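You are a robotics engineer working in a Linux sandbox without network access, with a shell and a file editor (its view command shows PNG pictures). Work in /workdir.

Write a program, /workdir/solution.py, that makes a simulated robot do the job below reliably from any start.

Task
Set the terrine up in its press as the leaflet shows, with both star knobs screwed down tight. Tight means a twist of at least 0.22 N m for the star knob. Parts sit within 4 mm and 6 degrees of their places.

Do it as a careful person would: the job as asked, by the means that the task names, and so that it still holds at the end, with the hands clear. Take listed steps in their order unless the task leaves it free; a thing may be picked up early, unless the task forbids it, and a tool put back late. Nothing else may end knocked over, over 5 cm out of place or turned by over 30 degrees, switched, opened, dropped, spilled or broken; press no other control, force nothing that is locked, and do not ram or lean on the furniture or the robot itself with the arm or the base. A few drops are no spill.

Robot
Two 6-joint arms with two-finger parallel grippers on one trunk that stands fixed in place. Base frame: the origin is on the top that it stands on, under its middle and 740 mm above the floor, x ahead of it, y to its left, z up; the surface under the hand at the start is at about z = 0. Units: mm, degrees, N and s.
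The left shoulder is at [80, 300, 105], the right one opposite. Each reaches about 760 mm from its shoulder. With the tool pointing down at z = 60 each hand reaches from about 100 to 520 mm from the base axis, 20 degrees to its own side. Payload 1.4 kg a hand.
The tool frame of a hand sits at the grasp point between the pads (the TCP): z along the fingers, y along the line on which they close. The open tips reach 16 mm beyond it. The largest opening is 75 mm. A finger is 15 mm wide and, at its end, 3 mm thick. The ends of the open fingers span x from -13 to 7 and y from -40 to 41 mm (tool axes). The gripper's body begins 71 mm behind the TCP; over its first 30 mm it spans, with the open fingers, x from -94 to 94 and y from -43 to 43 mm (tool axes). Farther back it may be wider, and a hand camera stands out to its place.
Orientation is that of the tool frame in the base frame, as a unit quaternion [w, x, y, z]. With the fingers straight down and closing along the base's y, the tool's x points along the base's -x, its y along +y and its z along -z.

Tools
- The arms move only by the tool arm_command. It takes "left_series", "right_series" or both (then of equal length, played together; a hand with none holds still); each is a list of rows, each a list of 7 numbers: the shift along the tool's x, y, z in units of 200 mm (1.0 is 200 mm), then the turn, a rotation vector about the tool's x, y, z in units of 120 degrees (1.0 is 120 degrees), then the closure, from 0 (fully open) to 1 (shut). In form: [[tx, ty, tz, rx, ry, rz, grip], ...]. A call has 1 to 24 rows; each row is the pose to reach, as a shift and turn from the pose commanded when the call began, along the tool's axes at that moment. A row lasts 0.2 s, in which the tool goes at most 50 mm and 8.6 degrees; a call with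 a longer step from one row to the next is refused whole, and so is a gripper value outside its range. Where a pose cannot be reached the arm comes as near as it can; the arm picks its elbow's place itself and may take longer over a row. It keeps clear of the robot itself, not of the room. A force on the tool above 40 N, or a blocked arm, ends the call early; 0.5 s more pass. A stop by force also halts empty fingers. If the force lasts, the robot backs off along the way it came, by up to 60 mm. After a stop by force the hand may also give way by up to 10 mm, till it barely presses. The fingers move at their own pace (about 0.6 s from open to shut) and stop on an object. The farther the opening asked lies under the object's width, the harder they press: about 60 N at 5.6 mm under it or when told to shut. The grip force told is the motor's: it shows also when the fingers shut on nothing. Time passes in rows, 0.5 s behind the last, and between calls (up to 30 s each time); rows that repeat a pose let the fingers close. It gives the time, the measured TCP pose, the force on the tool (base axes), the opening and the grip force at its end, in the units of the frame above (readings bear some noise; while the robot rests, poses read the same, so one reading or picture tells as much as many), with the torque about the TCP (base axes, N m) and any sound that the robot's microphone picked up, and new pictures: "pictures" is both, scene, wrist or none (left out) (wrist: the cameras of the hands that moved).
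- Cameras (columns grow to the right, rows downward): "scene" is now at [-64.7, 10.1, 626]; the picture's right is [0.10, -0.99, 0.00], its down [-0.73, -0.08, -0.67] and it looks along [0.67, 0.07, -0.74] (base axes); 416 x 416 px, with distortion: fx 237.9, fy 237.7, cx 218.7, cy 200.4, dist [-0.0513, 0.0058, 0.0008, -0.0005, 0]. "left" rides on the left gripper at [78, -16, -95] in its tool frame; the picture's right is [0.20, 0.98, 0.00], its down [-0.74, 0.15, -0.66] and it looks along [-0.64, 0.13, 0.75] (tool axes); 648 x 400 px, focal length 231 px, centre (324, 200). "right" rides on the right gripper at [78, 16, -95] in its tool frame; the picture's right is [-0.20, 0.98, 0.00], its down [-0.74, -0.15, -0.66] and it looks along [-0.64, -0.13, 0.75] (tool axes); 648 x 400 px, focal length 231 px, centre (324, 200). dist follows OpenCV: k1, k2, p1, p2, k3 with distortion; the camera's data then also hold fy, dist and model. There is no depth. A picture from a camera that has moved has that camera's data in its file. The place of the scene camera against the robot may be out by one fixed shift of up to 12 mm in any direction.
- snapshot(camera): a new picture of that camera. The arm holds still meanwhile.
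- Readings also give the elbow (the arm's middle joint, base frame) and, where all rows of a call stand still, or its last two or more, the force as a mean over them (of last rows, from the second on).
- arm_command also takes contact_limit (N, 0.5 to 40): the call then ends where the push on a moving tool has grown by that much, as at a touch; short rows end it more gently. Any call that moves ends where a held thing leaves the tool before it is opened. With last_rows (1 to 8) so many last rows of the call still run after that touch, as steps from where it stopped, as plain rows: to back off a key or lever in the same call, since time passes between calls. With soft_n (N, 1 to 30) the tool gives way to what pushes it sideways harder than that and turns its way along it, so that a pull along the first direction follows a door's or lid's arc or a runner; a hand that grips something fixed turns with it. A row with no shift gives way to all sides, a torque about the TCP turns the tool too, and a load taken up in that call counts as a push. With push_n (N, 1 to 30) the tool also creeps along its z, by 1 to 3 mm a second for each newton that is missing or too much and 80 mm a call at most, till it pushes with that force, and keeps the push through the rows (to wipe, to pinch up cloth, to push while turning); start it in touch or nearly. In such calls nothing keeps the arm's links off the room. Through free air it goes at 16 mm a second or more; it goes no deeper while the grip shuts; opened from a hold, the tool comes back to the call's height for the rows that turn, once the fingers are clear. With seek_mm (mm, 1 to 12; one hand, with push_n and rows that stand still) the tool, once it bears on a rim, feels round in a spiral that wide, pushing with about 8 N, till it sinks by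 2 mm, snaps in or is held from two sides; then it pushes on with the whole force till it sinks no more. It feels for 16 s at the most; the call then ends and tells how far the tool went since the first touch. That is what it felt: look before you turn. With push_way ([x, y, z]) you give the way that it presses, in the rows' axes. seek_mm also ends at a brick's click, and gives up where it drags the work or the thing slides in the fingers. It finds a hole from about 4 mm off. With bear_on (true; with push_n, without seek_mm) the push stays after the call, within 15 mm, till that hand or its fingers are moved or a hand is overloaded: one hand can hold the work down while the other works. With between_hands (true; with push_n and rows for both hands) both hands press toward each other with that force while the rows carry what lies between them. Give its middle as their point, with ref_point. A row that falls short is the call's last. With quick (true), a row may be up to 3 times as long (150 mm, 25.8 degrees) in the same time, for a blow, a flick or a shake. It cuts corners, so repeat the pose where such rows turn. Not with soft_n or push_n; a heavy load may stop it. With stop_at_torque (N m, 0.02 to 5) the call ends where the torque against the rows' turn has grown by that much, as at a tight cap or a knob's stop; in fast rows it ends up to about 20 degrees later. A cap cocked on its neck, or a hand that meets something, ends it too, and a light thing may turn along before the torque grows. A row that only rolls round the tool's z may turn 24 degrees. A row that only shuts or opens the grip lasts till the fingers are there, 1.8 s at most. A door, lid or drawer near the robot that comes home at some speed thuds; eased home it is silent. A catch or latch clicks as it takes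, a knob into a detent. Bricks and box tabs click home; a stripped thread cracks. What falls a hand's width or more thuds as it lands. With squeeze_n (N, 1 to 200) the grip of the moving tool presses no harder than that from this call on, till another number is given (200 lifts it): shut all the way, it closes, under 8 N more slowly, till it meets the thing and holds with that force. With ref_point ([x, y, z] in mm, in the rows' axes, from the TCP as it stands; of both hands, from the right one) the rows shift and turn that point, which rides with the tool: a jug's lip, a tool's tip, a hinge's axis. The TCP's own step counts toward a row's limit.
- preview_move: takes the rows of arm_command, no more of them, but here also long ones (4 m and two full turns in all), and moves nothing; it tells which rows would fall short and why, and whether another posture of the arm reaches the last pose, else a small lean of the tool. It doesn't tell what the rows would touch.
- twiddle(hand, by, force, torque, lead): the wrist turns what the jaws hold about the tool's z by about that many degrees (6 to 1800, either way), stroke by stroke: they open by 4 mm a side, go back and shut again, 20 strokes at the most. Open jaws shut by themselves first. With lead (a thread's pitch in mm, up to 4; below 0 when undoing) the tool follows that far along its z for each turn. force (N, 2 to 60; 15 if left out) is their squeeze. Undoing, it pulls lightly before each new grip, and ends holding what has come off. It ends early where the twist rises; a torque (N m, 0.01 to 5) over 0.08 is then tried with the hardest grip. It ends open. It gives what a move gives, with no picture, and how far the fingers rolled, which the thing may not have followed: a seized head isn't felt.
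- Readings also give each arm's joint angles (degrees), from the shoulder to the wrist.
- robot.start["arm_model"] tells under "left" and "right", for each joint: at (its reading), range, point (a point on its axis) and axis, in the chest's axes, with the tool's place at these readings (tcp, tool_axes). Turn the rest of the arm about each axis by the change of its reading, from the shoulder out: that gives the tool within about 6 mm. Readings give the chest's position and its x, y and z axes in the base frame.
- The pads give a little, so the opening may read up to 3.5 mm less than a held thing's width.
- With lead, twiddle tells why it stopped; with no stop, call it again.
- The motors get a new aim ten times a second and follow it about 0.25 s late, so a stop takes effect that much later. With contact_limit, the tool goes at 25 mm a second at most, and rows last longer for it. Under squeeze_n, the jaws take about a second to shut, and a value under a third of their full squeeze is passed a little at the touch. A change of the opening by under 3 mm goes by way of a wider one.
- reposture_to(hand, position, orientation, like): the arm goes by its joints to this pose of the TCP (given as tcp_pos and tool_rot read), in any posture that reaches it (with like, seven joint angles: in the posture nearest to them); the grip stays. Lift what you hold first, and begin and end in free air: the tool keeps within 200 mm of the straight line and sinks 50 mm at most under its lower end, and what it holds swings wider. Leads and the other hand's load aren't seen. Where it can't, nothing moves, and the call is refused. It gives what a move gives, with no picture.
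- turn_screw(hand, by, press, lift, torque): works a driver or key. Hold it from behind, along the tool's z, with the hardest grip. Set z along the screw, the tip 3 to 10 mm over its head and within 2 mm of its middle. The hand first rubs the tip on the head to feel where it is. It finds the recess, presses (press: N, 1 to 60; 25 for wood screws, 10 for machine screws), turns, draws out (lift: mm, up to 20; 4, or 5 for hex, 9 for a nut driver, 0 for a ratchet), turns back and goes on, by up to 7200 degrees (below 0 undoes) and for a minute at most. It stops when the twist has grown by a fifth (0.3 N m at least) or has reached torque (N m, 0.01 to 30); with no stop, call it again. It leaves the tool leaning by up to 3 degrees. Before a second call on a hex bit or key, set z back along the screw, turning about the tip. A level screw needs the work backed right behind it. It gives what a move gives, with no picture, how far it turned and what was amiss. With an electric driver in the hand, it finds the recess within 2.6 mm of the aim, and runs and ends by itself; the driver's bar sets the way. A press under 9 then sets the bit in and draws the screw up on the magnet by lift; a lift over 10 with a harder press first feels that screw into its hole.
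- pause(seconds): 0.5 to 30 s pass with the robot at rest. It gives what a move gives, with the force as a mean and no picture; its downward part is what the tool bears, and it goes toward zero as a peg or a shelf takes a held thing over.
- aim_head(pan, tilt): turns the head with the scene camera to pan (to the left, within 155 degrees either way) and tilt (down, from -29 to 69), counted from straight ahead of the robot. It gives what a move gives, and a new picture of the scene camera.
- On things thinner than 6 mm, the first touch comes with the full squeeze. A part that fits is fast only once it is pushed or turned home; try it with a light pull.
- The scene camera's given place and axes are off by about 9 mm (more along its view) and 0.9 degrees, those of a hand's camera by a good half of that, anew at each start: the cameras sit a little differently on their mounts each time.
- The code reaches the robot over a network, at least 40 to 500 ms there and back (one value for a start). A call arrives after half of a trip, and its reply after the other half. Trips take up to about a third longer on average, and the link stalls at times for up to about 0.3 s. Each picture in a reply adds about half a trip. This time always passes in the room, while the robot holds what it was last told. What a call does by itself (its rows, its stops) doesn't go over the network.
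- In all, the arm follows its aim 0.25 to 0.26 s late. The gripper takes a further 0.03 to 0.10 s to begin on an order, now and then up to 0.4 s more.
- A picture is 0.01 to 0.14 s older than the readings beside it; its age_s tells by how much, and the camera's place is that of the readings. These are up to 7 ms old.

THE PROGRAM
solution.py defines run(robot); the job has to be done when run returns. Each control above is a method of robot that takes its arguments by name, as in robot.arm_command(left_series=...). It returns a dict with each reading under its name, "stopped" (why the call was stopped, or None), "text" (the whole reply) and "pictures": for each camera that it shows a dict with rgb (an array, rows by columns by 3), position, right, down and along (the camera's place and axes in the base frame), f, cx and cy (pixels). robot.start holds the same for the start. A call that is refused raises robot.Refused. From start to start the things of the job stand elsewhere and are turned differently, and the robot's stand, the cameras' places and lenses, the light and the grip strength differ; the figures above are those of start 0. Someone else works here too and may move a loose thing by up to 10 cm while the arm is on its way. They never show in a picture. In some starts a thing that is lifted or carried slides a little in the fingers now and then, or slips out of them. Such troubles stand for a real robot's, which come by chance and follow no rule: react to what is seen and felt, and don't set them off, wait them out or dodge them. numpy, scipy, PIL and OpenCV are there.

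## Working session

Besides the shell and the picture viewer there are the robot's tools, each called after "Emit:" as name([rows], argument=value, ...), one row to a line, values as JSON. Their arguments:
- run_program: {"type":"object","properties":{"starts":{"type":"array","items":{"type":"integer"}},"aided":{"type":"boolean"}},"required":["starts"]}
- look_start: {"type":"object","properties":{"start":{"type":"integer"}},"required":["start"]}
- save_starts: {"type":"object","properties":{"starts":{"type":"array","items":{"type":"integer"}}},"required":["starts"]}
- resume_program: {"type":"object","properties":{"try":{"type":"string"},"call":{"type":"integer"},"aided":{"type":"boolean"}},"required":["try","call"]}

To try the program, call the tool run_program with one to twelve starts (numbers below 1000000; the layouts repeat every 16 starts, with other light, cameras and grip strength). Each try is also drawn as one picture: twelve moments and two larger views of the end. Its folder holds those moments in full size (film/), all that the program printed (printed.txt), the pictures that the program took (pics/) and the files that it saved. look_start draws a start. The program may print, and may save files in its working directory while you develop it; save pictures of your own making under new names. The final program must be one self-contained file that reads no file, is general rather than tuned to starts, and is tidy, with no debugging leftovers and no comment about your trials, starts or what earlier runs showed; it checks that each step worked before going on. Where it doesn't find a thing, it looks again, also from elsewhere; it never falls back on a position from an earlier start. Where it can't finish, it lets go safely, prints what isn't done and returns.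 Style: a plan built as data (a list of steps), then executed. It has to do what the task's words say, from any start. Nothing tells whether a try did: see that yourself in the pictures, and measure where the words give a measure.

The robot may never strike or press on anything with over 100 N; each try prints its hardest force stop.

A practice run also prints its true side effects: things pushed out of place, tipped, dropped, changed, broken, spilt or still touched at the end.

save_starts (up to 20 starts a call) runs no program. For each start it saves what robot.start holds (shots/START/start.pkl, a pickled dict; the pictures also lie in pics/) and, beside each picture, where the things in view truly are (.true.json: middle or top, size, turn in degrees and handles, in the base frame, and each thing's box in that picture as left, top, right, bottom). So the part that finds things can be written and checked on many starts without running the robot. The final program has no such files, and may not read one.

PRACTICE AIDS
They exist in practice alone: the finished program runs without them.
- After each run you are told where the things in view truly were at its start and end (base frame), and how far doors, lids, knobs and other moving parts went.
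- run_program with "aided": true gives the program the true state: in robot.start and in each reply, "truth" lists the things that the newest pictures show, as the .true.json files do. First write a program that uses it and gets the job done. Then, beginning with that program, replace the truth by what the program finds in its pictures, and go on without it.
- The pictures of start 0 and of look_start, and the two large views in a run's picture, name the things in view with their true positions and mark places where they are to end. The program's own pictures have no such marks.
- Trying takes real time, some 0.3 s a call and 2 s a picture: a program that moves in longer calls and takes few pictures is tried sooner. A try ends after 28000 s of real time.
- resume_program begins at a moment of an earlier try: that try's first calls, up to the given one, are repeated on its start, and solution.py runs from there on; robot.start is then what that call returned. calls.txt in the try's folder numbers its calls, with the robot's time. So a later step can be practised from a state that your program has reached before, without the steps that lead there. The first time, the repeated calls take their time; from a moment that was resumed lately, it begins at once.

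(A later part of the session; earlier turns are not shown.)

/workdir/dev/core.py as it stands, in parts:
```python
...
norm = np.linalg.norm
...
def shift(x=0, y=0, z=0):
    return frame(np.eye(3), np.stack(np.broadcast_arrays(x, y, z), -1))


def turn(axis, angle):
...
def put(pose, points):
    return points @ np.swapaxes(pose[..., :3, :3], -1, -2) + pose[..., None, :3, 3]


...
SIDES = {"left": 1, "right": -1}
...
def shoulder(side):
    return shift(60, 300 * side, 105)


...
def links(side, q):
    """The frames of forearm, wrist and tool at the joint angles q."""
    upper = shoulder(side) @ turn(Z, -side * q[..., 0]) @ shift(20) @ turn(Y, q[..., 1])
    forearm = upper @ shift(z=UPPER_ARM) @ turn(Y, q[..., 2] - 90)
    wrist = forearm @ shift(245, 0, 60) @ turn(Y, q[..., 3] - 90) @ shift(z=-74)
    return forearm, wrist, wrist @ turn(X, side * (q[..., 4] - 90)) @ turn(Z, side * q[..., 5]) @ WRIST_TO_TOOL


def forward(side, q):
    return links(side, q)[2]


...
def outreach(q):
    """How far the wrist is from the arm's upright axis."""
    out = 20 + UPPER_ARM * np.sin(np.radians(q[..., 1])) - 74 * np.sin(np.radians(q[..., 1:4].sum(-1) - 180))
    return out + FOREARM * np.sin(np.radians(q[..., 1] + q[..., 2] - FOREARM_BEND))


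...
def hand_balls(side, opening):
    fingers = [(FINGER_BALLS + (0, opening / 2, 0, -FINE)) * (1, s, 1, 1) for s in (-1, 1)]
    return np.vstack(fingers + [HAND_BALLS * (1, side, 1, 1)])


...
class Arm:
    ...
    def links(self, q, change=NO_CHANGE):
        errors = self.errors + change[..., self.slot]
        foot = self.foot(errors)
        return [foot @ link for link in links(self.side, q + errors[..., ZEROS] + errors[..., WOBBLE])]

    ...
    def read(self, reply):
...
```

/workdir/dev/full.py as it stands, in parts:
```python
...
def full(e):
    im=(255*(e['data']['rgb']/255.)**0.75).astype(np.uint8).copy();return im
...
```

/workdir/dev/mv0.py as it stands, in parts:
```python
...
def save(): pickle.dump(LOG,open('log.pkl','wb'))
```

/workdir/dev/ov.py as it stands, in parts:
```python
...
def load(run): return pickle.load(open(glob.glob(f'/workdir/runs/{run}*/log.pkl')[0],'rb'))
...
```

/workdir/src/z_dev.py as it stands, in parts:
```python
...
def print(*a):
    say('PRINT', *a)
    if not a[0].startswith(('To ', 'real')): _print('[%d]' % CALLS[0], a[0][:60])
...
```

```bash
cd /workdir; cat > dev/sb3.py <<'E'
from ov import *
import re
rows=[]
for d in sorted(glob.glob('/workdir/runs/0[12]*/')):
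    txt=open(d+'say.txt').read() if os.path.exists(d+'say.txt') else ''
    M=list(re.finditer(r'\[(\d+)\] +REPLY: None \["?\'?(\w+) hand out of reach[^\n]*?row (\d+)[^\n]*?: (the arm would meet [^;]*); short by ([\d.]+) mm and ([\d.]+)',txt))
    if not M: continue
    L=pickle.load(open(d+'log.pkl','rb'))
    for m in M[:8]:
        e=next((e for e in L if e['kind']=='move' and e['n']==int(m[1])),None)
        if e is None: continue
        s=SIDES[m[2]];q=e['q'];T=forward(s,q);A=forward(s,e['aims'][-1])
        B=hand_balls(s,e['w']);P=put(T,B[:,:3]);r=np.hypot(P[:,0]-60,P[:,1]-300*s)-B[:,3];i=r.argmin();r0=np.hypot(P[:,0],P[:,1])-B[:,3]
        rows.append((s,q,e['w'],e['aims']))
        print(d.split('/')[-2],m[1],m[2][0],e['who'][-2:],'row',m[3],m[4][19:],m[5],'q',q.round(),'tcp',T[:3,3].round(),'own axis gap %.0f at z %.0f ball'%(r[i],P[i,2]),B[i].round(),'pole %.0f'%r0.min())
pickle.dump(rows,open('/workdir/dev/sb3.pkl','wb'))
E
./py dev/sb3.py | cut -c1-260; grep "\[239\] EXAM" runs/025_start194/say.txt; cat dev/sb2.py | cut -c1-200 | head -30
```

```text
018_start57 155 r ['approach', 'glide'] row 2 the robot's body 12.0 q [ 47. -37. 136.  82. 108.  94.] tcp [ 141. -225.   92.] own axis gap 62 at z 136 ball [ -3. -40. -46.   9.] pole 121
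018_start57 161 r ['approach', 'glide'] row 3 the robot's body 11.0 q [ 46. -37. 138.  79. 108.  92.] tcp [ 146. -223.   82.] own axis gap 66 at z 126 ball [ -3. -40. -46.   9.] pole 122
021_start73 156 r ['approach', 'glide'] row 1 the robot's body 5.0 q [ 33. -39. 136.  77.  80. -55.] tcp [ 153. -246.   95.] own axis gap 60 at z 178 ball [ -8.  31. -83.  17.] pole 204
024_start55 298 l ['approach', 'glide'] row 4 the robot's body 4.0 q [118.  -8. 142.  63. 123. -32.] tcp [107. 154.  58.] own axis gap 72 at z 189 ball [  90.  -18. -111.   24.] pole 77
024_start55 302 l ['call', 'travel'] row 1 the robot's body 4.0 q [119.  -8.  75.  83.  90.  -1.] tcp [-73.  65. 287.] own axis gap 113 at z 338 ball [  90.  -18. -111.   24.] pole 49
024_start55 306 l ['call', 'travel'] row 4 the robot's body 6.0 q [119.  -5.  69.  87.  90.   0.] tcp [-71.  64. 299.] own axis gap 115 at z 352 ball [  90.  -18. -111.   24.] pole 46
024_start55 310 l ['call', 'travel'] row 8 the robot's body 10.0 q [120.  -9.  77.  77.  88.  -0.] tcp [-86.  58. 293.] own axis gap 122 at z 332 ball [  90.  -18. -111.   24.] pole 54
024_start55 314 l ['call', 'travel'] row 2 the robot's body 4.0 q [122.  -6.  68.  84.  88.   1.] tcp [-93.  67. 311.] own axis gap 120 at z 354 ball [  90.  -18. -111.   24.] pole 62
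024_start55 317 l ['call', 'travel'] row 1 the robot's body 21.0 q [122.  -6.  68.  84.  88.   1.] tcp [-93.  67. 311.] own axis gap 120 at z 354 ball [  90.  -18. -111.   24.] pole 62
024_start55 320 l ['call', 'travel'] row 1 the robot's body 22.0 q [122.  -6.  68.  84.  88.   1.] tcp [-93.  67. 311.] own axis gap 120 at z 354 ball [  90.  -18. -111.   24.] pole 62
024_start55 323 l ['call', 'travel'] row 1 the robot's body 17.0 q [121.  -6.  69.  84.  88.   1.] tcp [-92.  66. 309.] own axis gap 120 at z 352 ball [  90.  -18. -111.   24.] pole 61
025_start195 282 r ['withdraw', 'glide'] row 6 the robot's body 5.0 q [ 51.  15. 127.  75.  84.  10.] tcp [ 108. -200.   38.] own axis gap 93 at z 181 ball [  90.   18. -111.   24.] pole 174
025_start201 187 r ['approach', 'glide'] row 1 the robot's body 8.0 q [ 44. -34. 141.  78. 107. 106.] tcp [ 150. -225.   65.] own axis gap 66 at z 117 ball [-26. -40. -47.   9.] pole 130
025_start201 195 r ['approach', 'glide'] row 2 the robot's body 5.0 q [ 35. -40. 138.  73.  99.  50.] tcp [ 145. -231.   87.] own axis gap 62 at z 169 ball [ -8. -31. -83.  17.] pole 165
025_start201 212 r ['approach', 'glide'] row 3 the robot's body 10.0 q [ 36. -37. 138.  77. 102.  82.] tcp [ 147. -225.   82.] own axis gap 66 at z 128 ball [ -3. -40. -46.   9.] pole 133
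025_start201 220 r ['approach', 'glide'] row 5 the robot's body 5.0 q [ 35. -35. 140.  78.  78. -99.] tcp [ 159. -240.   70.] own axis gap 65 at z 122 ball [-26.  40. -47.   9.] pole 205
025_start201 228 r ['approach', 'glide'] row 2 the robot's body 11.0 q [ 34. -39. 136.  76.  80. -55.] tcp [ 154. -244.   93.] own axis gap 62 at z 176 ball [ -8.  31. -83.  17.] pole 203
[239] EXAMINE [501.9  19.4  12.1] tilt 0 true ([499.0, 23.0, 12.0], 0) [0.3, 0.21, 0.16, 0.17, 0.13, 0.16, 0.31, 0.28, 0.13, 0.3, 0.28, 0.14, 0.25, 0.28, 0.32, 0.13, 0.15, 0.28, 0.35, 0.57]
from ov import *
def two(e,p,seen):
    sp=np.diag(np.array([2.5,2.5,1.5,.6,.6,1.])**2);oth=[(SHAPES[k],q) for k,q in e['others']]
    f=Sighting(p,SHAPES[e['thing']],seen,sp,oth).fit()
    if not f or f.length<20: return 0,0
    if f.support<0.85:
        g=Sighting(p,SHAPES[e['thing']],seen,sp+np.diag((ON_TABLE*8)**2),oth).fit()
        if g and g.length>0.7*f.length and g.support>max(f.support,.45)+.1: f=g
    return f.support,norm(f.offset[:2])
def do(r):
    R=[];last=None
    for e in load(r):
        if e['kind']=='obs' and e['ok'] and e['thing'] in('tray','mould','plate','bar') and not e['held'] and e['place'][2,3]<5 and e['h']!='head':
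            p=pic(e);seen=e['seen']@twist(e['fit'][0]);first=last!=e['thing'];last=e['thing']
            R.append((e['thing']+'12'[not first],two(e,p,seen)[0],*[two(e,p,seen@shift(x,3))[0] for x in(-90,-55,55,90)]))
    return R
from multiprocessing import Pool
R=sum(Pool(2).map(do,[f.split('/')[-1] for f in glob.glob('/workdir/runs/015*')]),[])
for k in sorted({r[0] for r in R}):
    A=np.array([r[1:] for r in R if r[0]==k]);print('%-8s'%k,len(A),'true',np.percentile(A[:,0],[0,10,50]),'shifted',np.percentile(A[:,1:],[25,50,75,90,100]))
```

```bash
cd /workdir; cat > dev/sb4.py <<'E'
from ov import *
import re
def feats(s,q,w=56):
    fo,wr,T=links(s,q);ax=np.array([60,300*s]);S=(shoulder(s)@turn(Z,-s*q[...,0])@shift(20))[...,:3,3];E=fo[...,:3,3]
    def seg(p):
        t=np.clip(((p-S)*(E-S)).sum(-1)/264**2,0,1)[...,None];return norm(p-S-t*(E-S),axis=-1)
    def pt(M,x,y,z): return (M@np.array([x,y,z,1.]))[...,:3]
    P={'tcp':pt(T,0,0,0),'palm':pt(T,-44,0,-83),'wr':pt(wr,0,0,0)}
    out={'outreach':outreach(q)}
    for k,p in P.items(): out[k+'_ax']=norm(p[...,:2]-ax,axis=-1);out[k+'_z']=p[...,2];out[k+'_up']=seg(p)
    return out
bad=pickle.load(open('/workdir/dev/sb3.pkl','rb'))
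for s,q,w,aims in bad:
    if q[0]<100:
        for t,x in (('at ',q),('aim',aims[-1])): print(t,x.round(),{k:int(v) for k,v in feats(s,x).items()})
Q=[]
for d in sorted(glob.glob('/workdir/runs/0[12]*/')):
    if int(d.split('/')[-2][:3])<18 or not os.path.exists(d+'log.pkl'): continue
    txt=open(d+'say.txt').read();ns={int(m[1]) for m in re.finditer(r'\[(\d+)\] +REPLY',txt)}
    for e in pickle.load(open(d+'log.pkl','rb')):
        if e['kind']=='move' and not {e['n'],e['n']-1,e['n']-2}&ns: Q+=[np.r_[SIDES[e['h']],a] for a in e['aims']]
Q=np.array(Q);np.save('/workdir/dev/goodq.npy',Q);print(len(Q))
for s in (1,-1):
    q=Q[Q[:,0]==s,1:];F=feats(s,q)
    for key in ('outreach','palm_up','tcp_up','palm_ax'):
        i=np.argsort(F[key])[[0,30]]
        for j in i: print(s,key,q[j].round(),{k:int(v[j]) for k,v in F.items()})
E
./py dev/sb4.py | cut -c1-230 | sed "s/'//g"
```

```text
at  [ 47. -37. 136.  82. 108.  94.] {outreach: 110, tcp_ax: 110, tcp_z: 91, tcp_up: 91, palm_ax: 111, palm_z: 184, palm_up: 121, wr_ax: 110, wr_z: 263, wr_up: 167}
aim [ 44. -37. 143.  74. 108.  90.] {outreach: 114, tcp_ax: 114, tcp_z: 61, tcp_up: 104, palm_ax: 117, palm_z: 153, palm_up: 109, wr_ax: 114, wr_z: 233, wr_up: 152}
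at  [ 46. -37. 138.  79. 108.  92.] {outreach: 113, tcp_ax: 115, tcp_z: 81, tcp_up: 98, palm_ax: 116, palm_z: 174, palm_up: 118, wr_ax: 113, wr_z: 253, wr_up: 163}
aim [ 44. -37. 143.  74. 107.  90.] {outreach: 113, tcp_ax: 114, tcp_z: 61, tcp_up: 104, palm_ax: 116, palm_z: 153, palm_up: 108, wr_ax: 113, wr_z: 233, wr_up: 152}
at  [ 33. -39. 136.  77.  80. -55.] {outreach: 113, tcp_ax: 107, tcp_z: 95, tcp_up: 87, palm_ax: 123, palm_z: 185, palm_up: 131, wr_ax: 113, wr_z: 267, wr_up: 174}
aim [ 35. -39. 143.  69.  80. -53.] {outreach: 116, tcp_ax: 109, tcp_z: 62, tcp_up: 98, palm_ax: 126, palm_z: 152, palm_up: 116, wr_ax: 116, wr_z: 233, wr_up: 155}
at  [ 51.  15. 127.  75.  84.  10.] {outreach: 241, tcp_ax: 111, tcp_z: 38, tcp_up: 113, palm_ax: 192, palm_z: 78, palm_up: 173, wr_ax: 241, wr_z: 144, wr_up: 203}
aim [ 51.  13. 126.  77.  85.  10.] {outreach: 242, tcp_ax: 112, tcp_z: 48, tcp_up: 108, palm_ax: 193, palm_z: 88, palm_up: 172, wr_ax: 242, wr_z: 155, wr_up: 204}
at  [ 44. -34. 141.  78. 107. 106.] {outreach: 118, tcp_ax: 117, tcp_z: 64, tcp_up: 105, palm_ax: 114, palm_z: 157, palm_up: 108, wr_ax: 118, wr_z: 236, wr_up: 154}
aim [ 42. -33. 147.  70. 108. 103.] {outreach: 117, tcp_ax: 115, tcp_z: 35, tcp_up: 118, palm_ax: 114, palm_z: 128, palm_up: 98, wr_ax: 117, wr_z: 207, wr_up: 137}
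at  [ 35. -40. 138.  73.  99.  50.] {outreach: 113, tcp_ax: 109, tcp_z: 86, tcp_up: 91, palm_ax: 125, palm_z: 176, palm_up: 127, wr_ax: 113, wr_z: 258, wr_up: 169}
aim [ 34. -39. 144.  68.  98.  50.] {outreach: 116, tcp_ax: 110, tcp_z: 61, tcp_up: 101, palm_ax: 127, palm_z: 151, palm_up: 117, wr_ax: 116, wr_z: 232, wr_up: 155}
at  [ 36. -37. 138.  77. 102.  82.] {outreach: 116, tcp_ax: 115, tcp_z: 82, tcp_up: 97, palm_ax: 119, palm_z: 172, palm_up: 120, wr_ax: 116, wr_z: 254, wr_up: 166}
aim [ 34. -37. 143.  72. 102.  80.] {outreach: 116, tcp_ax: 114, tcp_z: 61, tcp_up: 104, palm_ax: 120, palm_z: 151, palm_up: 110, wr_ax: 116, wr_z: 232, wr_up: 153}
at  [ 35. -35. 140.  78.  78. -99.] {outreach: 116, tcp_ax: 116, tcp_z: 70, tcp_up: 102, palm_ax: 114, palm_z: 160, palm_up: 109, wr_ax: 116, wr_z: 242, wr_up: 157}
aim [ 36. -36. 142.  76.  77. -99.] {outreach: 115, tcp_ax: 115, tcp_z: 62, tcp_up: 105, palm_ax: 113, palm_z: 152, palm_up: 105, wr_ax: 115, wr_z: 234, wr_up: 152}
at  [ 34. -39. 136.  76.  80. -55.] {outreach: 114, tcp_ax: 109, tcp_z: 92, tcp_up: 90, palm_ax: 125, palm_z: 183, palm_up: 131, wr_ax: 114, wr_z: 264, wr_up: 173}
aim [ 36. -38. 143.  69.  80. -53.] {outreach: 117, tcp_ax: 109, tcp_z: 61, tcp_up: 99, palm_ax: 127, palm_z: 151, palm_up: 117, wr_ax: 117, wr_z: 233, wr_up: 155}
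241959
1 outreach [ 32. -37.  98.  79.  49. -84.] {outreach: 92, tcp_ax: 203, tcp_z: 310, tcp_up: 269, palm_ax: 143, palm_z: 383, palm_up: 263, wr_ax: 92, wr_z: 430, wr_up: 254}
1 outreach [ 75. -33. 105.  75. 114.   7.] {outreach: 132, tcp_ax: 188, tcp_z: 242, tcp_up: 216, palm_ax: 176, palm_z: 331, palm_up: 253, wr_ax: 132, wr_z: 395, wr_up: 251}
1 palm_up [ -4. -22. 146.  55.  84. -52.] {outreach: 157, tcp_ax: 134, tcp_z: 19, tcp_up: 142, palm_ax: 159, palm_z: 106, palm_up: 139, wr_ax: 157, wr_z: 188, wr_up: 159}
1 palm_up [ -4. -23. 144.  58.  84. -51.] {outreach: 158, tcp_ax: 133, tcp_z: 27, tcp_up: 137, palm_ax: 159, palm_z: 113, palm_up: 139, wr_ax: 158, wr_z: 196, wr_up: 163}
1 tcp_up [ -6. -27. 132.  74.  82. -53.] {outreach: 152, tcp_ax: 128, tcp_z: 89, tcp_up: 109, palm_ax: 153, palm_z: 176, palm_up: 151, wr_ax: 152, wr_z: 259, wr_up: 188}
1 tcp_up [ -5. -24. 129.  74.  67.   0.] {outreach: 164, tcp_ax: 139, tcp_z: 113, tcp_up: 122, palm_ax: 169, palm_z: 190, palm_up: 171, wr_ax: 164, wr_z: 267, wr_up: 198}
1 palm_ax [115. -31. 125.  85. 122. -31.] {outreach: 133, tcp_ax: 146, tcp_z: 171, tcp_up: 148, palm_ax: 142, palm_z: 230, palm_up: 169, wr_ax: 133, wr_z: 300, wr_up: 198}
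1 palm_ax [ -5. -27. 135.  71.  83. -53.] {outreach: 154, tcp_ax: 131, tcp_z: 77, tcp_up: 114, palm_ax: 155, palm_z: 164, palm_up: 148, wr_ax: 154, wr_z: 247, wr_up: 183}
-1 outreach [ 15. -51. 149.  60. 124.  51.] {outreach: 92, tcp_ax: 143, tcp_z: 74, tcp_up: 129, palm_ax: 128, palm_z: 166, palm_up: 125, wr_ax: 92, wr_z: 229, wr_up: 143}
-1 outreach [  3. -47. 163.  35. 118.  39.] {outreach: 110, tcp_ax: 167, tcp_z: 12, tcp_up: 175, palm_ax: 151, palm_z: 104, palm_up: 132, wr_ax: 110, wr_z: 168, wr_up: 110}
-1 palm_up [ 44. -34. 142.  77. 108. 105.] {outreach: 117, tcp_ax: 116, tcp_z: 61, tcp_up: 106, palm_ax: 114, palm_z: 153, palm_up: 106, wr_ax: 117, wr_z: 233, wr_up: 152}
-1 palm_up [ 46. -34. 136.  83. 107. 108.] {outreach: 119, tcp_ax: 117, tcp_z: 85, tcp_up: 99, palm_ax: 114, palm_z: 178, palm_up: 119, wr_ax: 119, wr_z: 257, wr_up: 167}
-1 tcp_up [ 32. -38. 132.  80.  80. -56.] {outreach: 112, tcp_ax: 106, tcp_z: 110, tcp_up: 86, palm_ax: 122, palm_z: 200, palm_up: 139, wr_ax: 112, wr_z: 281, wr_up: 182}
-1 tcp_up [ 36. -39. 135.  77.  99.  51.] {outreach: 112, tcp_ax: 108, tcp_z: 101, tcp_up: 88, palm_ax: 124, palm_z: 191, palm_up: 135, wr_ax: 112, wr_z: 273, wr_up: 178}
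-1 palm_ax [ 50. -40. 129.  89. 107.  98.] {outreach: 96, tcp_ax: 110, tcp_z: 126, tcp_up: 93, palm_ax: 102, palm_z: 218, palm_up: 136, wr_ax: 96, wr_z: 297, wr_up: 182}
-1 palm_ax [  33.  -34.  132.   86.   78. -102.] {outreach: 118, tcp_ax: 117, tcp_z: 104, tcp_up: 97, palm_ax: 114, palm_z: 194, palm_up: 128, wr_ax: 118, wr_z: 276, wr_up: 177}
```

```bash
cd /workdir; cat > dev/sb5.py <<'E'
from ov import *
bad=[(s,q,w) for s,q,w,a in pickle.load(open('/workdir/dev/sb3.pkl','rb')) if q[0]<100]
Q=np.load('/workdir/dev/goodq.npy');T=np.concatenate([forward(s,Q[Q[:,0]==s,1:])@np.diag([1,1,1,1.]) for s in (1,-1)]);S=np.concatenate([np.full((Q[:,0]==s).sum(),s) for s in (1,-1)])
near=np.hypot(T[:,0,3]-60,T[:,1,3]-300*S)<170;T,S=T[near],S[near]
TB=np.array([forward(s,q) for s,q,w in bad]);SB=np.array([b[0] for b in bad])
def dist(T,S,x,z,h):
    p=(T@np.array([x,0,z,1.]))[:,:3];return np.hypot(np.hypot(p[:,0]-60,p[:,1]-300*S),np.maximum(p[:,2]-h,0))
keep=np.arange(len(bad))!=3;out=[]
for x in (0,-10,-20,-30,-44):
  for z in range(10,-100,-10):
    for h in range(0,200,10):
        b=dist(TB,SB,x,z,h)[keep];g=dist(T,S,x,z,h);out.append((np.ptp(b)+max(0,b.mean()-np.sort(g)[3]),x,z,h,b.round(),g.min().round()))
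for o in sorted(out,key=lambda o:o[0])[:6]: print(o)
for s,q,w in bad: print(forward(s,q)[:3,3].round(),end=' ')
print()
r=np.hypot(T[:,0,3]-60,T[:,1,3]-300*S);low=T[:,2,3]<60
for i in np.argsort(r+1000*~low)[:200:20]: print(S[i],T[i,:3,3].round(),'r %.0f'%r[i],'dir',T[i,:3,2].round(2))
E
./py dev/sb5.py | cut -c1-230; grep -n "\[25[2-9]\]\|\[26[0-4]\]" runs/025_start201/say.txt | grep -v "obs head\|ADOPT" | cut -c1-200
```

```text
(np.float64(4.258423197224801), -20, -50, 120, array([114., 116., 116., 116., 116., 117., 115., 117.]), np.float64(115.0))
(np.float64(4.271202457467211), -10, -10, 80, array([114., 117., 115., 116., 116., 117., 115., 116.]), np.float64(113.0))
(np.float64(4.400342230318401), -20, -60, 130, array([113., 116., 115., 117., 115., 117., 116., 116.]), np.float64(114.0))
(np.float64(4.654268477373918), -10, -20, 90, array([113., 116., 114., 116., 114., 117., 115., 115.]), np.float64(112.0))
(np.float64(5.028536289622892), -20, -60, 120, array([116., 117., 118., 117., 117., 119., 116., 119.]), np.float64(115.0))
(np.float64(5.279857326817819), -10, -20, 80, array([116., 118., 116., 117., 116., 118., 116., 118.]), np.float64(114.0))
[ 141. -225.   92.] [ 146. -223.   82.] [ 153. -246.   95.] [ 108. -200.   38.] [ 150. -225.   65.] [ 145. -231.   87.] [ 147. -225.   82.] [ 159. -240.   70.] [ 154. -244.   93.] 
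-1 [ 147. -234.   52.] r 109 dir [ 0.2  -0.   -0.98]
-1 [ 148. -230.   30.] r 112 dir [-0.23  0.   -0.97]
-1 [ 172. -298.   23.] r 112 dir [-0.12  0.67 -0.73]
-1 [ 150. -231.   46.] r 113 dir [-0.32  0.01 -0.95]
-1 [ 152. -233.   54.] r 114 dir [ 0.21  0.   -0.98]
-1 [ 155. -236.   57.] r 115 dir [ 0.07 -0.3  -0.95]
-1 [ 154. -232.   54.] r 116 dir [-0.4   0.   -0.92]
-1 [ 178. -299.   28.] r 118 dir [-0.09  0.68 -0.73]
-1 [ 180. -313.   57.] r 121 dir [-0.09  0.68 -0.73]
1 [190. 326.  56.] r 133 dir [ 0.02 -0.11 -0.99]
373:[252] CHOOSE block 23.81 ('right', (0, 0, 14, 0), array([  28.2,    0. , -177.8])) 0.4s
374:[256]    obs right block OK s0.79 l108 [ 3.9 -1.3  0.3 -0.1 -0.4 -0.1] wide s0.78 wide s0.81 at [ 155.1 -230.8   20. ] err [2.1 1.2 0. ] yaw 2.0 tilt 0
375:[258]    obs right block OK s0.76 l134 [ 0.4  0.1  0.6  0.1 -0.1 -0.1] wide s0.75 wide s0.80 at [ 155.2 -230.7   20. ] err [2.2 1.3 0. ] yaw 1.9 tilt 0
376:[263]    obs right block* OK s0.96 l74 [-0.3  0.2  1.   0.2 -0.7  0. ] at [ 155.  -231.6   45.8] err [2.  0.4 0.8] yaw 1.9 tilt 0
```

```bash
cd /workdir; ls; wc -l src/*; cat mk.sh; cat src/f_room.py
```

```text
__pycache__
dev
mk.sh
old
pics
py
runs
shots
solution.py
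src
start0
v
   182 src/a_geometry.py
   196 src/b_parts.py
   194 src/c_vision.py
   159 src/d_belief.py
   258 src/e_arm.py
   111 src/f_room.py
   192 src/g_planner.py
   196 src/h_survey.py
   571 src/i_job.py
    29 src/y_stress.txt
    61 src/y_stress2.txt
    29 src/y_stress3.txt
    82 src/z_dev.py
  2260 total
#!/bin/bash
# mk.sh [extra files]: development build
cd /workdir/src; cat [a-i]_*.py z_dev.py "$@" > ../solution.py; cat [a-i]_*.py > ../dev/core.py; python3 -m py_compile ../solution.py


# ---------------------------------------------------------------- keeping clear

FREE = 45.0  # a clearance that is as good as any
CELL = 4.0
MAP = np.stack(np.meshgrid(np.arange(-60, 800, CELL), np.arange(-800, 800, CELL), 0, indexing="ij"), -1)[:, :, 0]
CLUTTER_HEIGHT = 100.0  # how tall unknown things are taken to be
POLE = Shape([prism(48, 48, 48, 0, 25), prism(30, 30, 30, 0, 560)], [(circle(1), 0, DARK, FAR)])
ARM_FOOT = Shape([prism(38, 100, 10, 0, 6), prism(50, 50, 50, 0, 150)], [(circle(1), 0, DARK, FAR)])
ARM_POST = Shape([prism(75, 75, 75, 0, 460)], [(circle(1), 0, DARK, FAR)])


class Room:
    """The obstacles, and ways between them."""

    def __init__(self, things):
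        self.things, self.clutter = things, np.full(MAP.shape[:2], 200.0)

    def note_clutter(self, taken):
        """Takes in on which cells of the map something unknown stands."""
        self.clutter = CELL * (ndimage.distance_transform_edt(~taken) - ndimage.distance_transform_edt(taken))

    def clutter_gaps(self, points, radii):
        """The gaps to the unknown things.  Their height is a guess, so they are shunned but never bar the way."""
        cells = np.clip(((points - MAP[0, 0])[..., :2] / CELL).round().astype(int), 0, np.array(MAP.shape[:2]) - 1)
        beside = self.clutter[cells[..., 0], cells[..., 1]] + points[..., 2] / 6
        gaps = np.maximum(beside, points[..., 2] - CLUTTER_HEIGHT) - radii
        return np.maximum(gaps, np.clip(6.5 + gaps / 15, 3.5, 7))

    def clearance(self, arm, points, radii, skip=(), table=True):
        """The least gap between a set of balls and the room, for each set."""
        flat = points.reshape(-1, 3)
        gaps = np.minimum(flat[:, 2] if table else np.inf, np.full(len(flat), 200.0))
        solids = [(thing.shape, thing.place()) for thing in self.things
                  if (thing.found or thing.kind == "press") and not thing.held and thing not in skip]
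        solids += [(POLE, np.eye(4)), (ARM_FOOT, shift(60, 300 * arm.side)), (ARM_POST, shift(50, -310 * arm.side))]
        for shape, pose in solids:
            local = put(inv(pose), flat)
            near = (abs(local - (0, 0, shape.height / 2)) < np.r_[shape.half, shape.height / 2] + 80).all(1)
            gaps[near] = np.minimum(gaps[near], shape.distance(local[near]))
        gaps = np.minimum(gaps.reshape(points.shape[:-1]) - radii, self.clutter_gaps(points, radii))
        return np.minimum(gaps.min(-1), FREE)

    def gaps(self, arm, q, opening, load=None, skip=()):
        return self.clearance(arm, *arm.balls(q, opening, load), skip)

    def rate(self, arm, tools, opening, skip, give, slack=0):
        """The cost of each row of tool poses: infinite out of reach or in collision, high close to either.

        give tells for each pose of a row by how much it may ask for more than the wrist's limit.
        Postures at which the arm has once fallen short are shunned.
        """
        q = arm.solve(tools)
        room = leeway(q - np.outer(give, np.eye(6)[3])).min(-1) + slack
        cost, able = np.full(room.shape, np.inf), room > 2.5
        if able.any():
            gap = self.gaps(arm, q[able], opening, skip=skip).min(-1) + slack
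            cost[able] = np.where(gap > 3, 60 / np.maximum(gap, 3) + 40 / room[able], np.inf)
        for barred in arm.barred:
            cost += 30 * (abs(q - barred).max(-1) < 15).any(-1)
        return cost + 0.5 * np.maximum(q[..., 3].max(-1) - HIGHEST[3], 0)

    def leg_costs(self, arm, starts, goals, floor):
        """The cost of going straight, by the joints, from each start to its goal."""
        starts, goals = np.broadcast_arrays(starts, goals)
        sweep = (abs(goals - starts) * (8, 8, 6, 4, 3, 2.5)).max(-1)
        q = np.linspace(starts, goals, 3 + int(sweep.max() / 18))
        points, radii = arm.balls(q, max(arm.width, arm.opening), arm.load)
        gaps = self.clearance(arm, points, radii)
        pain = 1 + 25 * (1 - gaps / FREE) ** 3
        if arm.load:
            pain += np.minimum(tilt_of(arm.tool(q) @ arm.load.pose) / arm.load.part.lean, 4) ** 2
        steps = norm(np.diff(points, axis=0), axis=-1).max(-1)
        cost = ((pain[1:] + pain[:-1]) / 2 * steps).sum(0)
        return np.where((gaps.min(0) < floor) | (leeway(q[1:-1]).min(0) < -2), np.inf, cost)

    def way_points(self, arm, q, spread, floor):
        """Postures above or inward of q that can be reached straight from it, with the cost of that."""
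        count = 30
        raised = shift(*(RANDOM.normal(size=(2, count)) * 25 * spread), RANDOM.uniform(15, 130, count)) @ arm.tool(q)
        bends = RANDOM.uniform((-8, -35, -20, -22, -8, -15), (8, 3, 20, 8, 8, 15), (count, 6)) * spread
        bends[:, 3] -= bends[:, 1] + bends[:, 2]
        posts = np.vstack([arm.solve(raised), q + bends, np.r_[q[0], READY[1:5], q[5]]])
        posts = np.vstack([q, posts[leeway(posts) > 1]])
        costs = self.leg_costs(arm, q, posts, floor)
        merit = costs + 25 * (FREE - self.gaps(arm, posts, max(arm.width, arm.opening), arm.load))
        merit -= 2 * np.minimum(arm.tool(posts)[:, 2, 3], 230) * RANDOM.uniform(0, 3, len(posts))
        best = np.r_[0, 1 + np.argsort(merit[1:])[:6]]
        return posts[best], costs[best]

    def travel(self, arm, goal):
        """Takes the arm to the joint angles of the goal, slowly where it is close to something."""
        opening, corners = max(arm.width, arm.opening), None
        floor = min(6, self.gaps(arm, np.array([arm.q, goal]), opening, arm.load).min() - 1.5)
        for spread in (1, 1, 1.5, 1.5, 2, 2, 2.5, 2.5):
            (outs, out_costs), (ins, in_costs) = (self.way_points(arm, q, spread, floor) for q in (arm.q, goal))
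            costs = out_costs[:, None] + self.leg_costs(arm, outs[:, None], ins, floor) + in_costs
            if np.isfinite(costs.min()):
                i, j = np.unravel_index(costs.argmin(), costs.shape)
                corners = [arm.q, outs[i], ins[j], goal]
                break
        if corners is None:
            raise Trouble(f"no free way for the {arm.name} arm")
        fine = np.vstack([np.linspace(a, b, 2 + int(abs(b - a).max() * 3)) for a, b in zip(corners, corners[1:])])
        points, radii = arm.balls(fine, opening, arm.load)
        gaps = ndimage.minimum_filter1d(self.clearance(arm, points, radii), 15)
        pace = np.clip(gaps * 0.9, 8, 30 if arm.load else 40)
        rows = np.r_[0, np.cumsum(norm(np.diff(points, axis=0), axis=-1).max(-1) / pace[1:])]
        marks = np.searchsorted(rows, np.linspace(0, rows[-1], 2 + int(rows[-1]))[1:-1])
        arm.follow(np.vstack([fine[marks], goal]), 44)
```

```bash
cd /workdir; cat src/g_planner.py
```

```text
# ---------------------------------------------------------------- choosing how to take a part

# A grip: the point (x, y) between the pads, the height of the finger tips, the direction of the tool,
# the width of what is gripped, the opening to come with, and how much less it is liked than the best one.
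Grip = namedtuple("Grip", "x y height yaw width opening cost")
# A part: its weight in N, how far it may lean when carried, how many turns leave it the same, its grips,
# how far the tool may be tilted, how far the fingers may be rolled against its sides when they take it,
# and the share of its edges that a good view from near shows.
Part = namedtuple("Part", "weight lean turns grips tilt rolls match")
PARTS = {
    "tray": Part(1.0, 15, 2, [Grip(x, s * 41.25, 5.5, 0, 2.5, 28, abs(x) / 4) for s in ENDS for x in (0, -20, 20)],
                 48, (0, -5, 5), 0.57),
    "mould": Part(4.6, 10, 2, [Grip(x, 0, 28, 0, 56, 75, abs(x) / 2) for x in (0, -12, 12, -24, 24)],
                  48, (0, -6, 6, -12, 12, -18, 18, -24, 24, -30, 30), 0.62),
    "plate": Part(0.8, 20, 2, [Grip(x, 0, 14, 0, 14, 44, abs(x) / 3) for x in (0, -7, 7)]
                  + [Grip(0, 0, 20, 90, 36, 52, 10)], 48, (0, -6, 6, -12, 12), 0.53),
    "block": Part(0.2, 15, 24, [Grip(x, 0, 14, 0, 25, 56, 2 * abs(x)) for x in (0, -5, 5)], 78, (0,), 0.68),
    "bar": Part(2.4, 12, 2, [Grip(0, 0, 1, 0, 28, 46, 0)], 36, (0, -4, 4, -8, 8, -12, 12), 0.6),
    "knob": Part(0.2, 15, 5, [Grip(2, 0, 7, yaw, 40, 68, 0) for yaw in (90, 270)], 42, (0,), 0.5),
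}
STROKE, FIRST_STROKE = 72, 90  # how far a knob is turned at a time
ROLLED = (0, 15, 49, 90, 100, 180)  # the tilts at which a round part is let go: it comes to rest without a fall
TILT_COST = 0.6  # of each degree that is then left to turn it upright
Grasps = namedtuple("Grasps", "grips reaches holds costs")
Choice = namedtuple("Choice", "cost arm grip reach hold")
NO_CHOICE = Choice(np.inf, None, None, None, None)


def turns(count):
    return turn(Z, np.arange(count) * 360 / count)


def backed(tool, far):
    """The tool drawn back along its fingers and up."""
    return shift(z=0.45 * far) @ tool @ shift(z=-0.65 * far)


def grasps(kind):
    """For each way to take a part: its grip, the tool's pose on it before and after lifting, and a cost."""
    part, found = PARTS[kind], []
    for grip, roll, tilt in product(part.grips, part.rolls, range(-part.tilt, part.tilt + 1, 6)):
        hold = turn(Z, grip.yaw) @ turn(Y, -tilt) @ DOWN
        pad = put(hold, np.array([(-3.0, 0, 4)]))[0]
        hold[:3, 3] = grip.x - pad[0], grip.y - pad[1], grip.height - put(hold, FINGER_TIP)[:, 2].min()
        pivot = shift(grip.x, grip.y, grip.height + 4) @ turn(Z, grip.yaw)
        reach = pivot @ turn(X, roll) @ inv(pivot) @ hold
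        reach[2, 3] += max(0, 1 + grip.opening / 2 * abs(np.sin(np.radians(roll))) - grip.height)
        balls = hand_balls(1, grip.opening)
        if (SHAPES[kind].distance(put(reach, balls[:, :3])) - balls[:, 3]).min() > FINE:
            flat_view = max(0, 1 - (hold @ lens(1))[2, 3] / 90)
            found.append((grip, reach, hold, grip.cost + (tilt / 17) ** 2 + 1.8 * abs(roll) + 25 * flat_view))
    grips, *rest = zip(*found)
    return Grasps(grips, *map(np.array, rest))


class Planner:
    """Picks arms, grasps and places to stand."""

    def __init__(self, room, arms):
        self.room, self.arms, self.whim = room, arms, 0.0
        self.grasps = {kind: grasps(kind) for kind in PARTS}

    def viewpoints(self, arm, centre, count):
        """Postures, far apart, from which the hand's camera sees a point above the fingers."""
        draw = RANDOM.uniform((-180, -55, -30, -0.4, -0.55, 220), (180, 20, 30, 0.4, -0.3, 360), (4000, 6)).T
        tools = turn(Z, draw[0]) @ turn(Y, draw[1]) @ turn(X, draw[2]) @ DOWN
        rays = np.c_[draw[3], draw[4], np.ones(4000)]
        rays *= (draw[5] / norm(rays, axis=1))[:, None]
        tools[:, :3, 3] = centre - put(tools @ arm.lens(), rays[:, None])[:, 0]
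        q = arm.solve(tools)
        q = q[(leeway(q) > 6) & (tools[:, 2, 3] > 110) & (abs(q[:, 0]) < 100) & (q[:, 1] > -35)][:300]
        q = q[self.room.gaps(arm, q, WIDEST) >= 40] if len(q) else q
        if not len(q):
            return []
        chosen = [q[norm(q - arm.q, axis=1).argmin()]]
        while len(chosen) < count:
            apart = np.min([norm((q - other) * (1, 1.5, 1.5, 1.5, 1.5, 0.4), axis=1) for other in chosen], 0)
            chosen.append(q[np.argsort(apart)[int(0.9 * len(q))]])
        return chosen

    def best_ways(self, arm, thing, ways, stages, openings, slack=0):
        """For each grasp: its least cost and the turn of the part that gives it.

        Each stage of the move holds tool poses, by grasp and turn, and their give.
        """
        poses, give = zip(*stages)
        tools, openings = np.stack(poses, 2), np.array(openings)
        cost = np.empty(tools.shape[:2])
        for opening in set(openings):
            some = openings == opening
            cost[some] = self.room.rate(arm, tools[some], opening, [thing], give, slack)
        cost += RANDOM.uniform(0, self.whim, cost.shape)
        return cost.min(1), ways[cost.argmin(1)]

    def taking(self, arm, thing, grips, reaches):
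        ways = turns(thing.part.turns)
        tools = thing.place() @ ways @ reaches[:, None]
        stages = [(tools, 0), (shift(z=25) @ tools, 7), (backed(tools, 65), 18)]
        return self.best_ways(arm, thing, ways, stages, [grip.opening for grip in grips])

    def giving(self, arm, thing, pose, entry, grips, holds, slack=0):
        screwed = thing.kind == "knob" and entry > 0
        ways = turns(40 if screwed else thing.part.turns)
        tools = [pose @ turn(Z, -angle) @ ways @ holds[:, None] for angle in range(0, 1 + screwed * FIRST_STROKE, 45)]
        stages = [(tool, 0) for tool in tools] + [(backed(tools[-1], 40), 18)]
        stages.append((shift(z=entry + 14) @ tools[0], 12 if thing.kind == "bar" else 5))
        return self.best_ways(arm, thing, ways, stages, [min(grip.width + 14, WIDEST) for grip in grips], slack)

    def choose(self, thing, goal, entry):
        """The best way to carry a thing to a goal in one go."""
        (grips, reaches, holds, costs), best = self.grasps[thing.kind], NO_CHOICE
        for arm in self.arms:
            taking, ways = self.taking(arm, thing, grips, reaches)
            able = np.flatnonzero(np.isfinite(taking))
            if len(able):
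                total = (costs + taking)[able] + 3 * arm.parked
                total += self.giving(arm, thing, goal, entry, [grips[i] for i in able], holds[able])[0]
                i = able[total.argmin()]
                if total.min() < best.cost:
                    best = Choice(total.min(), arm, grips[i], ways[i] @ reaches[i], ways[i] @ holds[i])
        return best

    def turning(self, knob):
        """The best way to work a knob that is on its stud."""
        (grips, reaches, _, costs), ways, best = self.grasps[knob.kind], turns(knob.part.turns), NO_CHOICE
        tools = [knob.place() @ turn(Z, -share * STROKE) @ ways @ reaches[:, None] for share in (0, 0.5, 1)]
        stages = [(tool, 0) for tool in tools] + [(backed(tools[0], 40), 18)]
        for arm in self.arms:
            cost, way = self.best_ways(arm, knob, ways, stages, [56] * len(grips))
            cost += costs + 8 * arm.parked
            i = cost.argmin()
            if cost[i] < best.cost:
                best = Choice(cost[i], arm, grips[i], way[i] @ reaches[i], None)
        return best

    def rolling(self, knob):
        """The best way to take a fallen knob: across its star, and from as near its top as the table allows."""
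        spins, tilts = np.array(list(product(range(0, 72, 9), range(-180, 180, 6)))).T
        holds = shift(z=15) @ turn(Z, spins) @ turn(Y, tilts) @ DOWN @ shift(1, 0, -10)
        grip, best = knob.part.grips[0], NO_CHOICE
        for arm in self.arms:
            cost, ways = self.taking(arm, knob, [grip] * len(holds), holds)
            cost += TILT_COST * abs(tilts) + 40 * abs((knob.place() @ ways @ holds)[:, 2, 1]) + 3 * arm.parked
            i = cost.argmin()
            if cost[i] < best.cost:
                best = Choice(cost[i], arm, grip, ways[i] @ holds[i], ways[i] @ holds[i])
        return best

    def free_spots(self, thing):
        """Poses on the table at which a thing would stand clear of everything else."""
        x, y, yaw = np.meshgrid(np.arange(150, 500, 30), np.arange(-480, 500, 30), np.arange(0, 360, 15))
        spots = shift(x.ravel(), y.ravel()) @ turn(Z, yaw.ravel())
        balls = thing.shape.balls()
        points = put(spots, balls[:, :3])
        gaps = np.min([self.room.clearance(arm, points, balls[:, 3], [thing], table=False) for arm in self.arms], 0)
        return RANDOM.permutation(spots[gaps > 18])[:500]

    def spot_costs(self, arm, thing, spots, grips, holds, costs):
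        """For each spot: the least cost of having the thing there in one of the best of these grasps."""
        total = np.full(len(spots), np.inf)
        for i in np.argsort(costs)[:10]:
            if np.isfinite(costs[i]):
                tools = spots[:, None] @ turns(min(thing.part.turns, 8)) @ holds[i]
                stages = np.stack([tools, backed(tools, 65)], 2)
                cost = self.room.rate(arm, stages, grips[i].opening, [thing], (0, 18))
                total = np.minimum(total, costs[i] + cost.min(1))
        return total + norm(spots[:, :2, 3] - thing.place()[:2, 3], axis=1) / 200

    def relay(self, thing, goal, entry):
        """A spot on the table to which one grasp takes a thing, and from which another takes it to its goal."""
        (grips, reaches, holds, costs), spots = self.grasps[thing.kind], self.free_spots(thing)
        there = onward = np.full(len(spots), np.inf)
        for arm in self.arms:
            taking = costs + self.taking(arm, thing, grips, reaches)[0]
            giving = costs + self.giving(arm, thing, goal, entry, grips, holds)[0]
            there = np.minimum(there, self.spot_costs(arm, thing, spots, grips, holds, taking))
            onward = np.minimum(onward, self.spot_costs(arm, thing, spots, grips, holds, giving))
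        return min(zip(there + onward, spots), key=lambda pair: pair[0], default=(np.inf, None))

    def resting_place(self, arm):
        """A pose on the table for what an arm holds, as nearly upright as the grasp allows."""
        thing, hold = arm.load, inv(arm.load.pose)
        spots = self.free_spots(thing)
        if thing.part.turns > 2:
            level = turn(Z, -np.degrees(np.arctan2(-hold[1, 2], -hold[0, 2])))
            spots = np.vstack([spots @ thing.shape.lying(-tilt) @ level for tilt in ROLLED])
        costs = self.spot_costs(arm, thing, shift(z=arm.overhang()) @ spots, [arm.grasp.grip], [hold], [0])
        if not np.isfinite(costs).any():
            raise Trouble(f"there is no room to put the {thing.kind} down")
        return spots[(costs + TILT_COST * tilt_of(spots)).argmin()]
```

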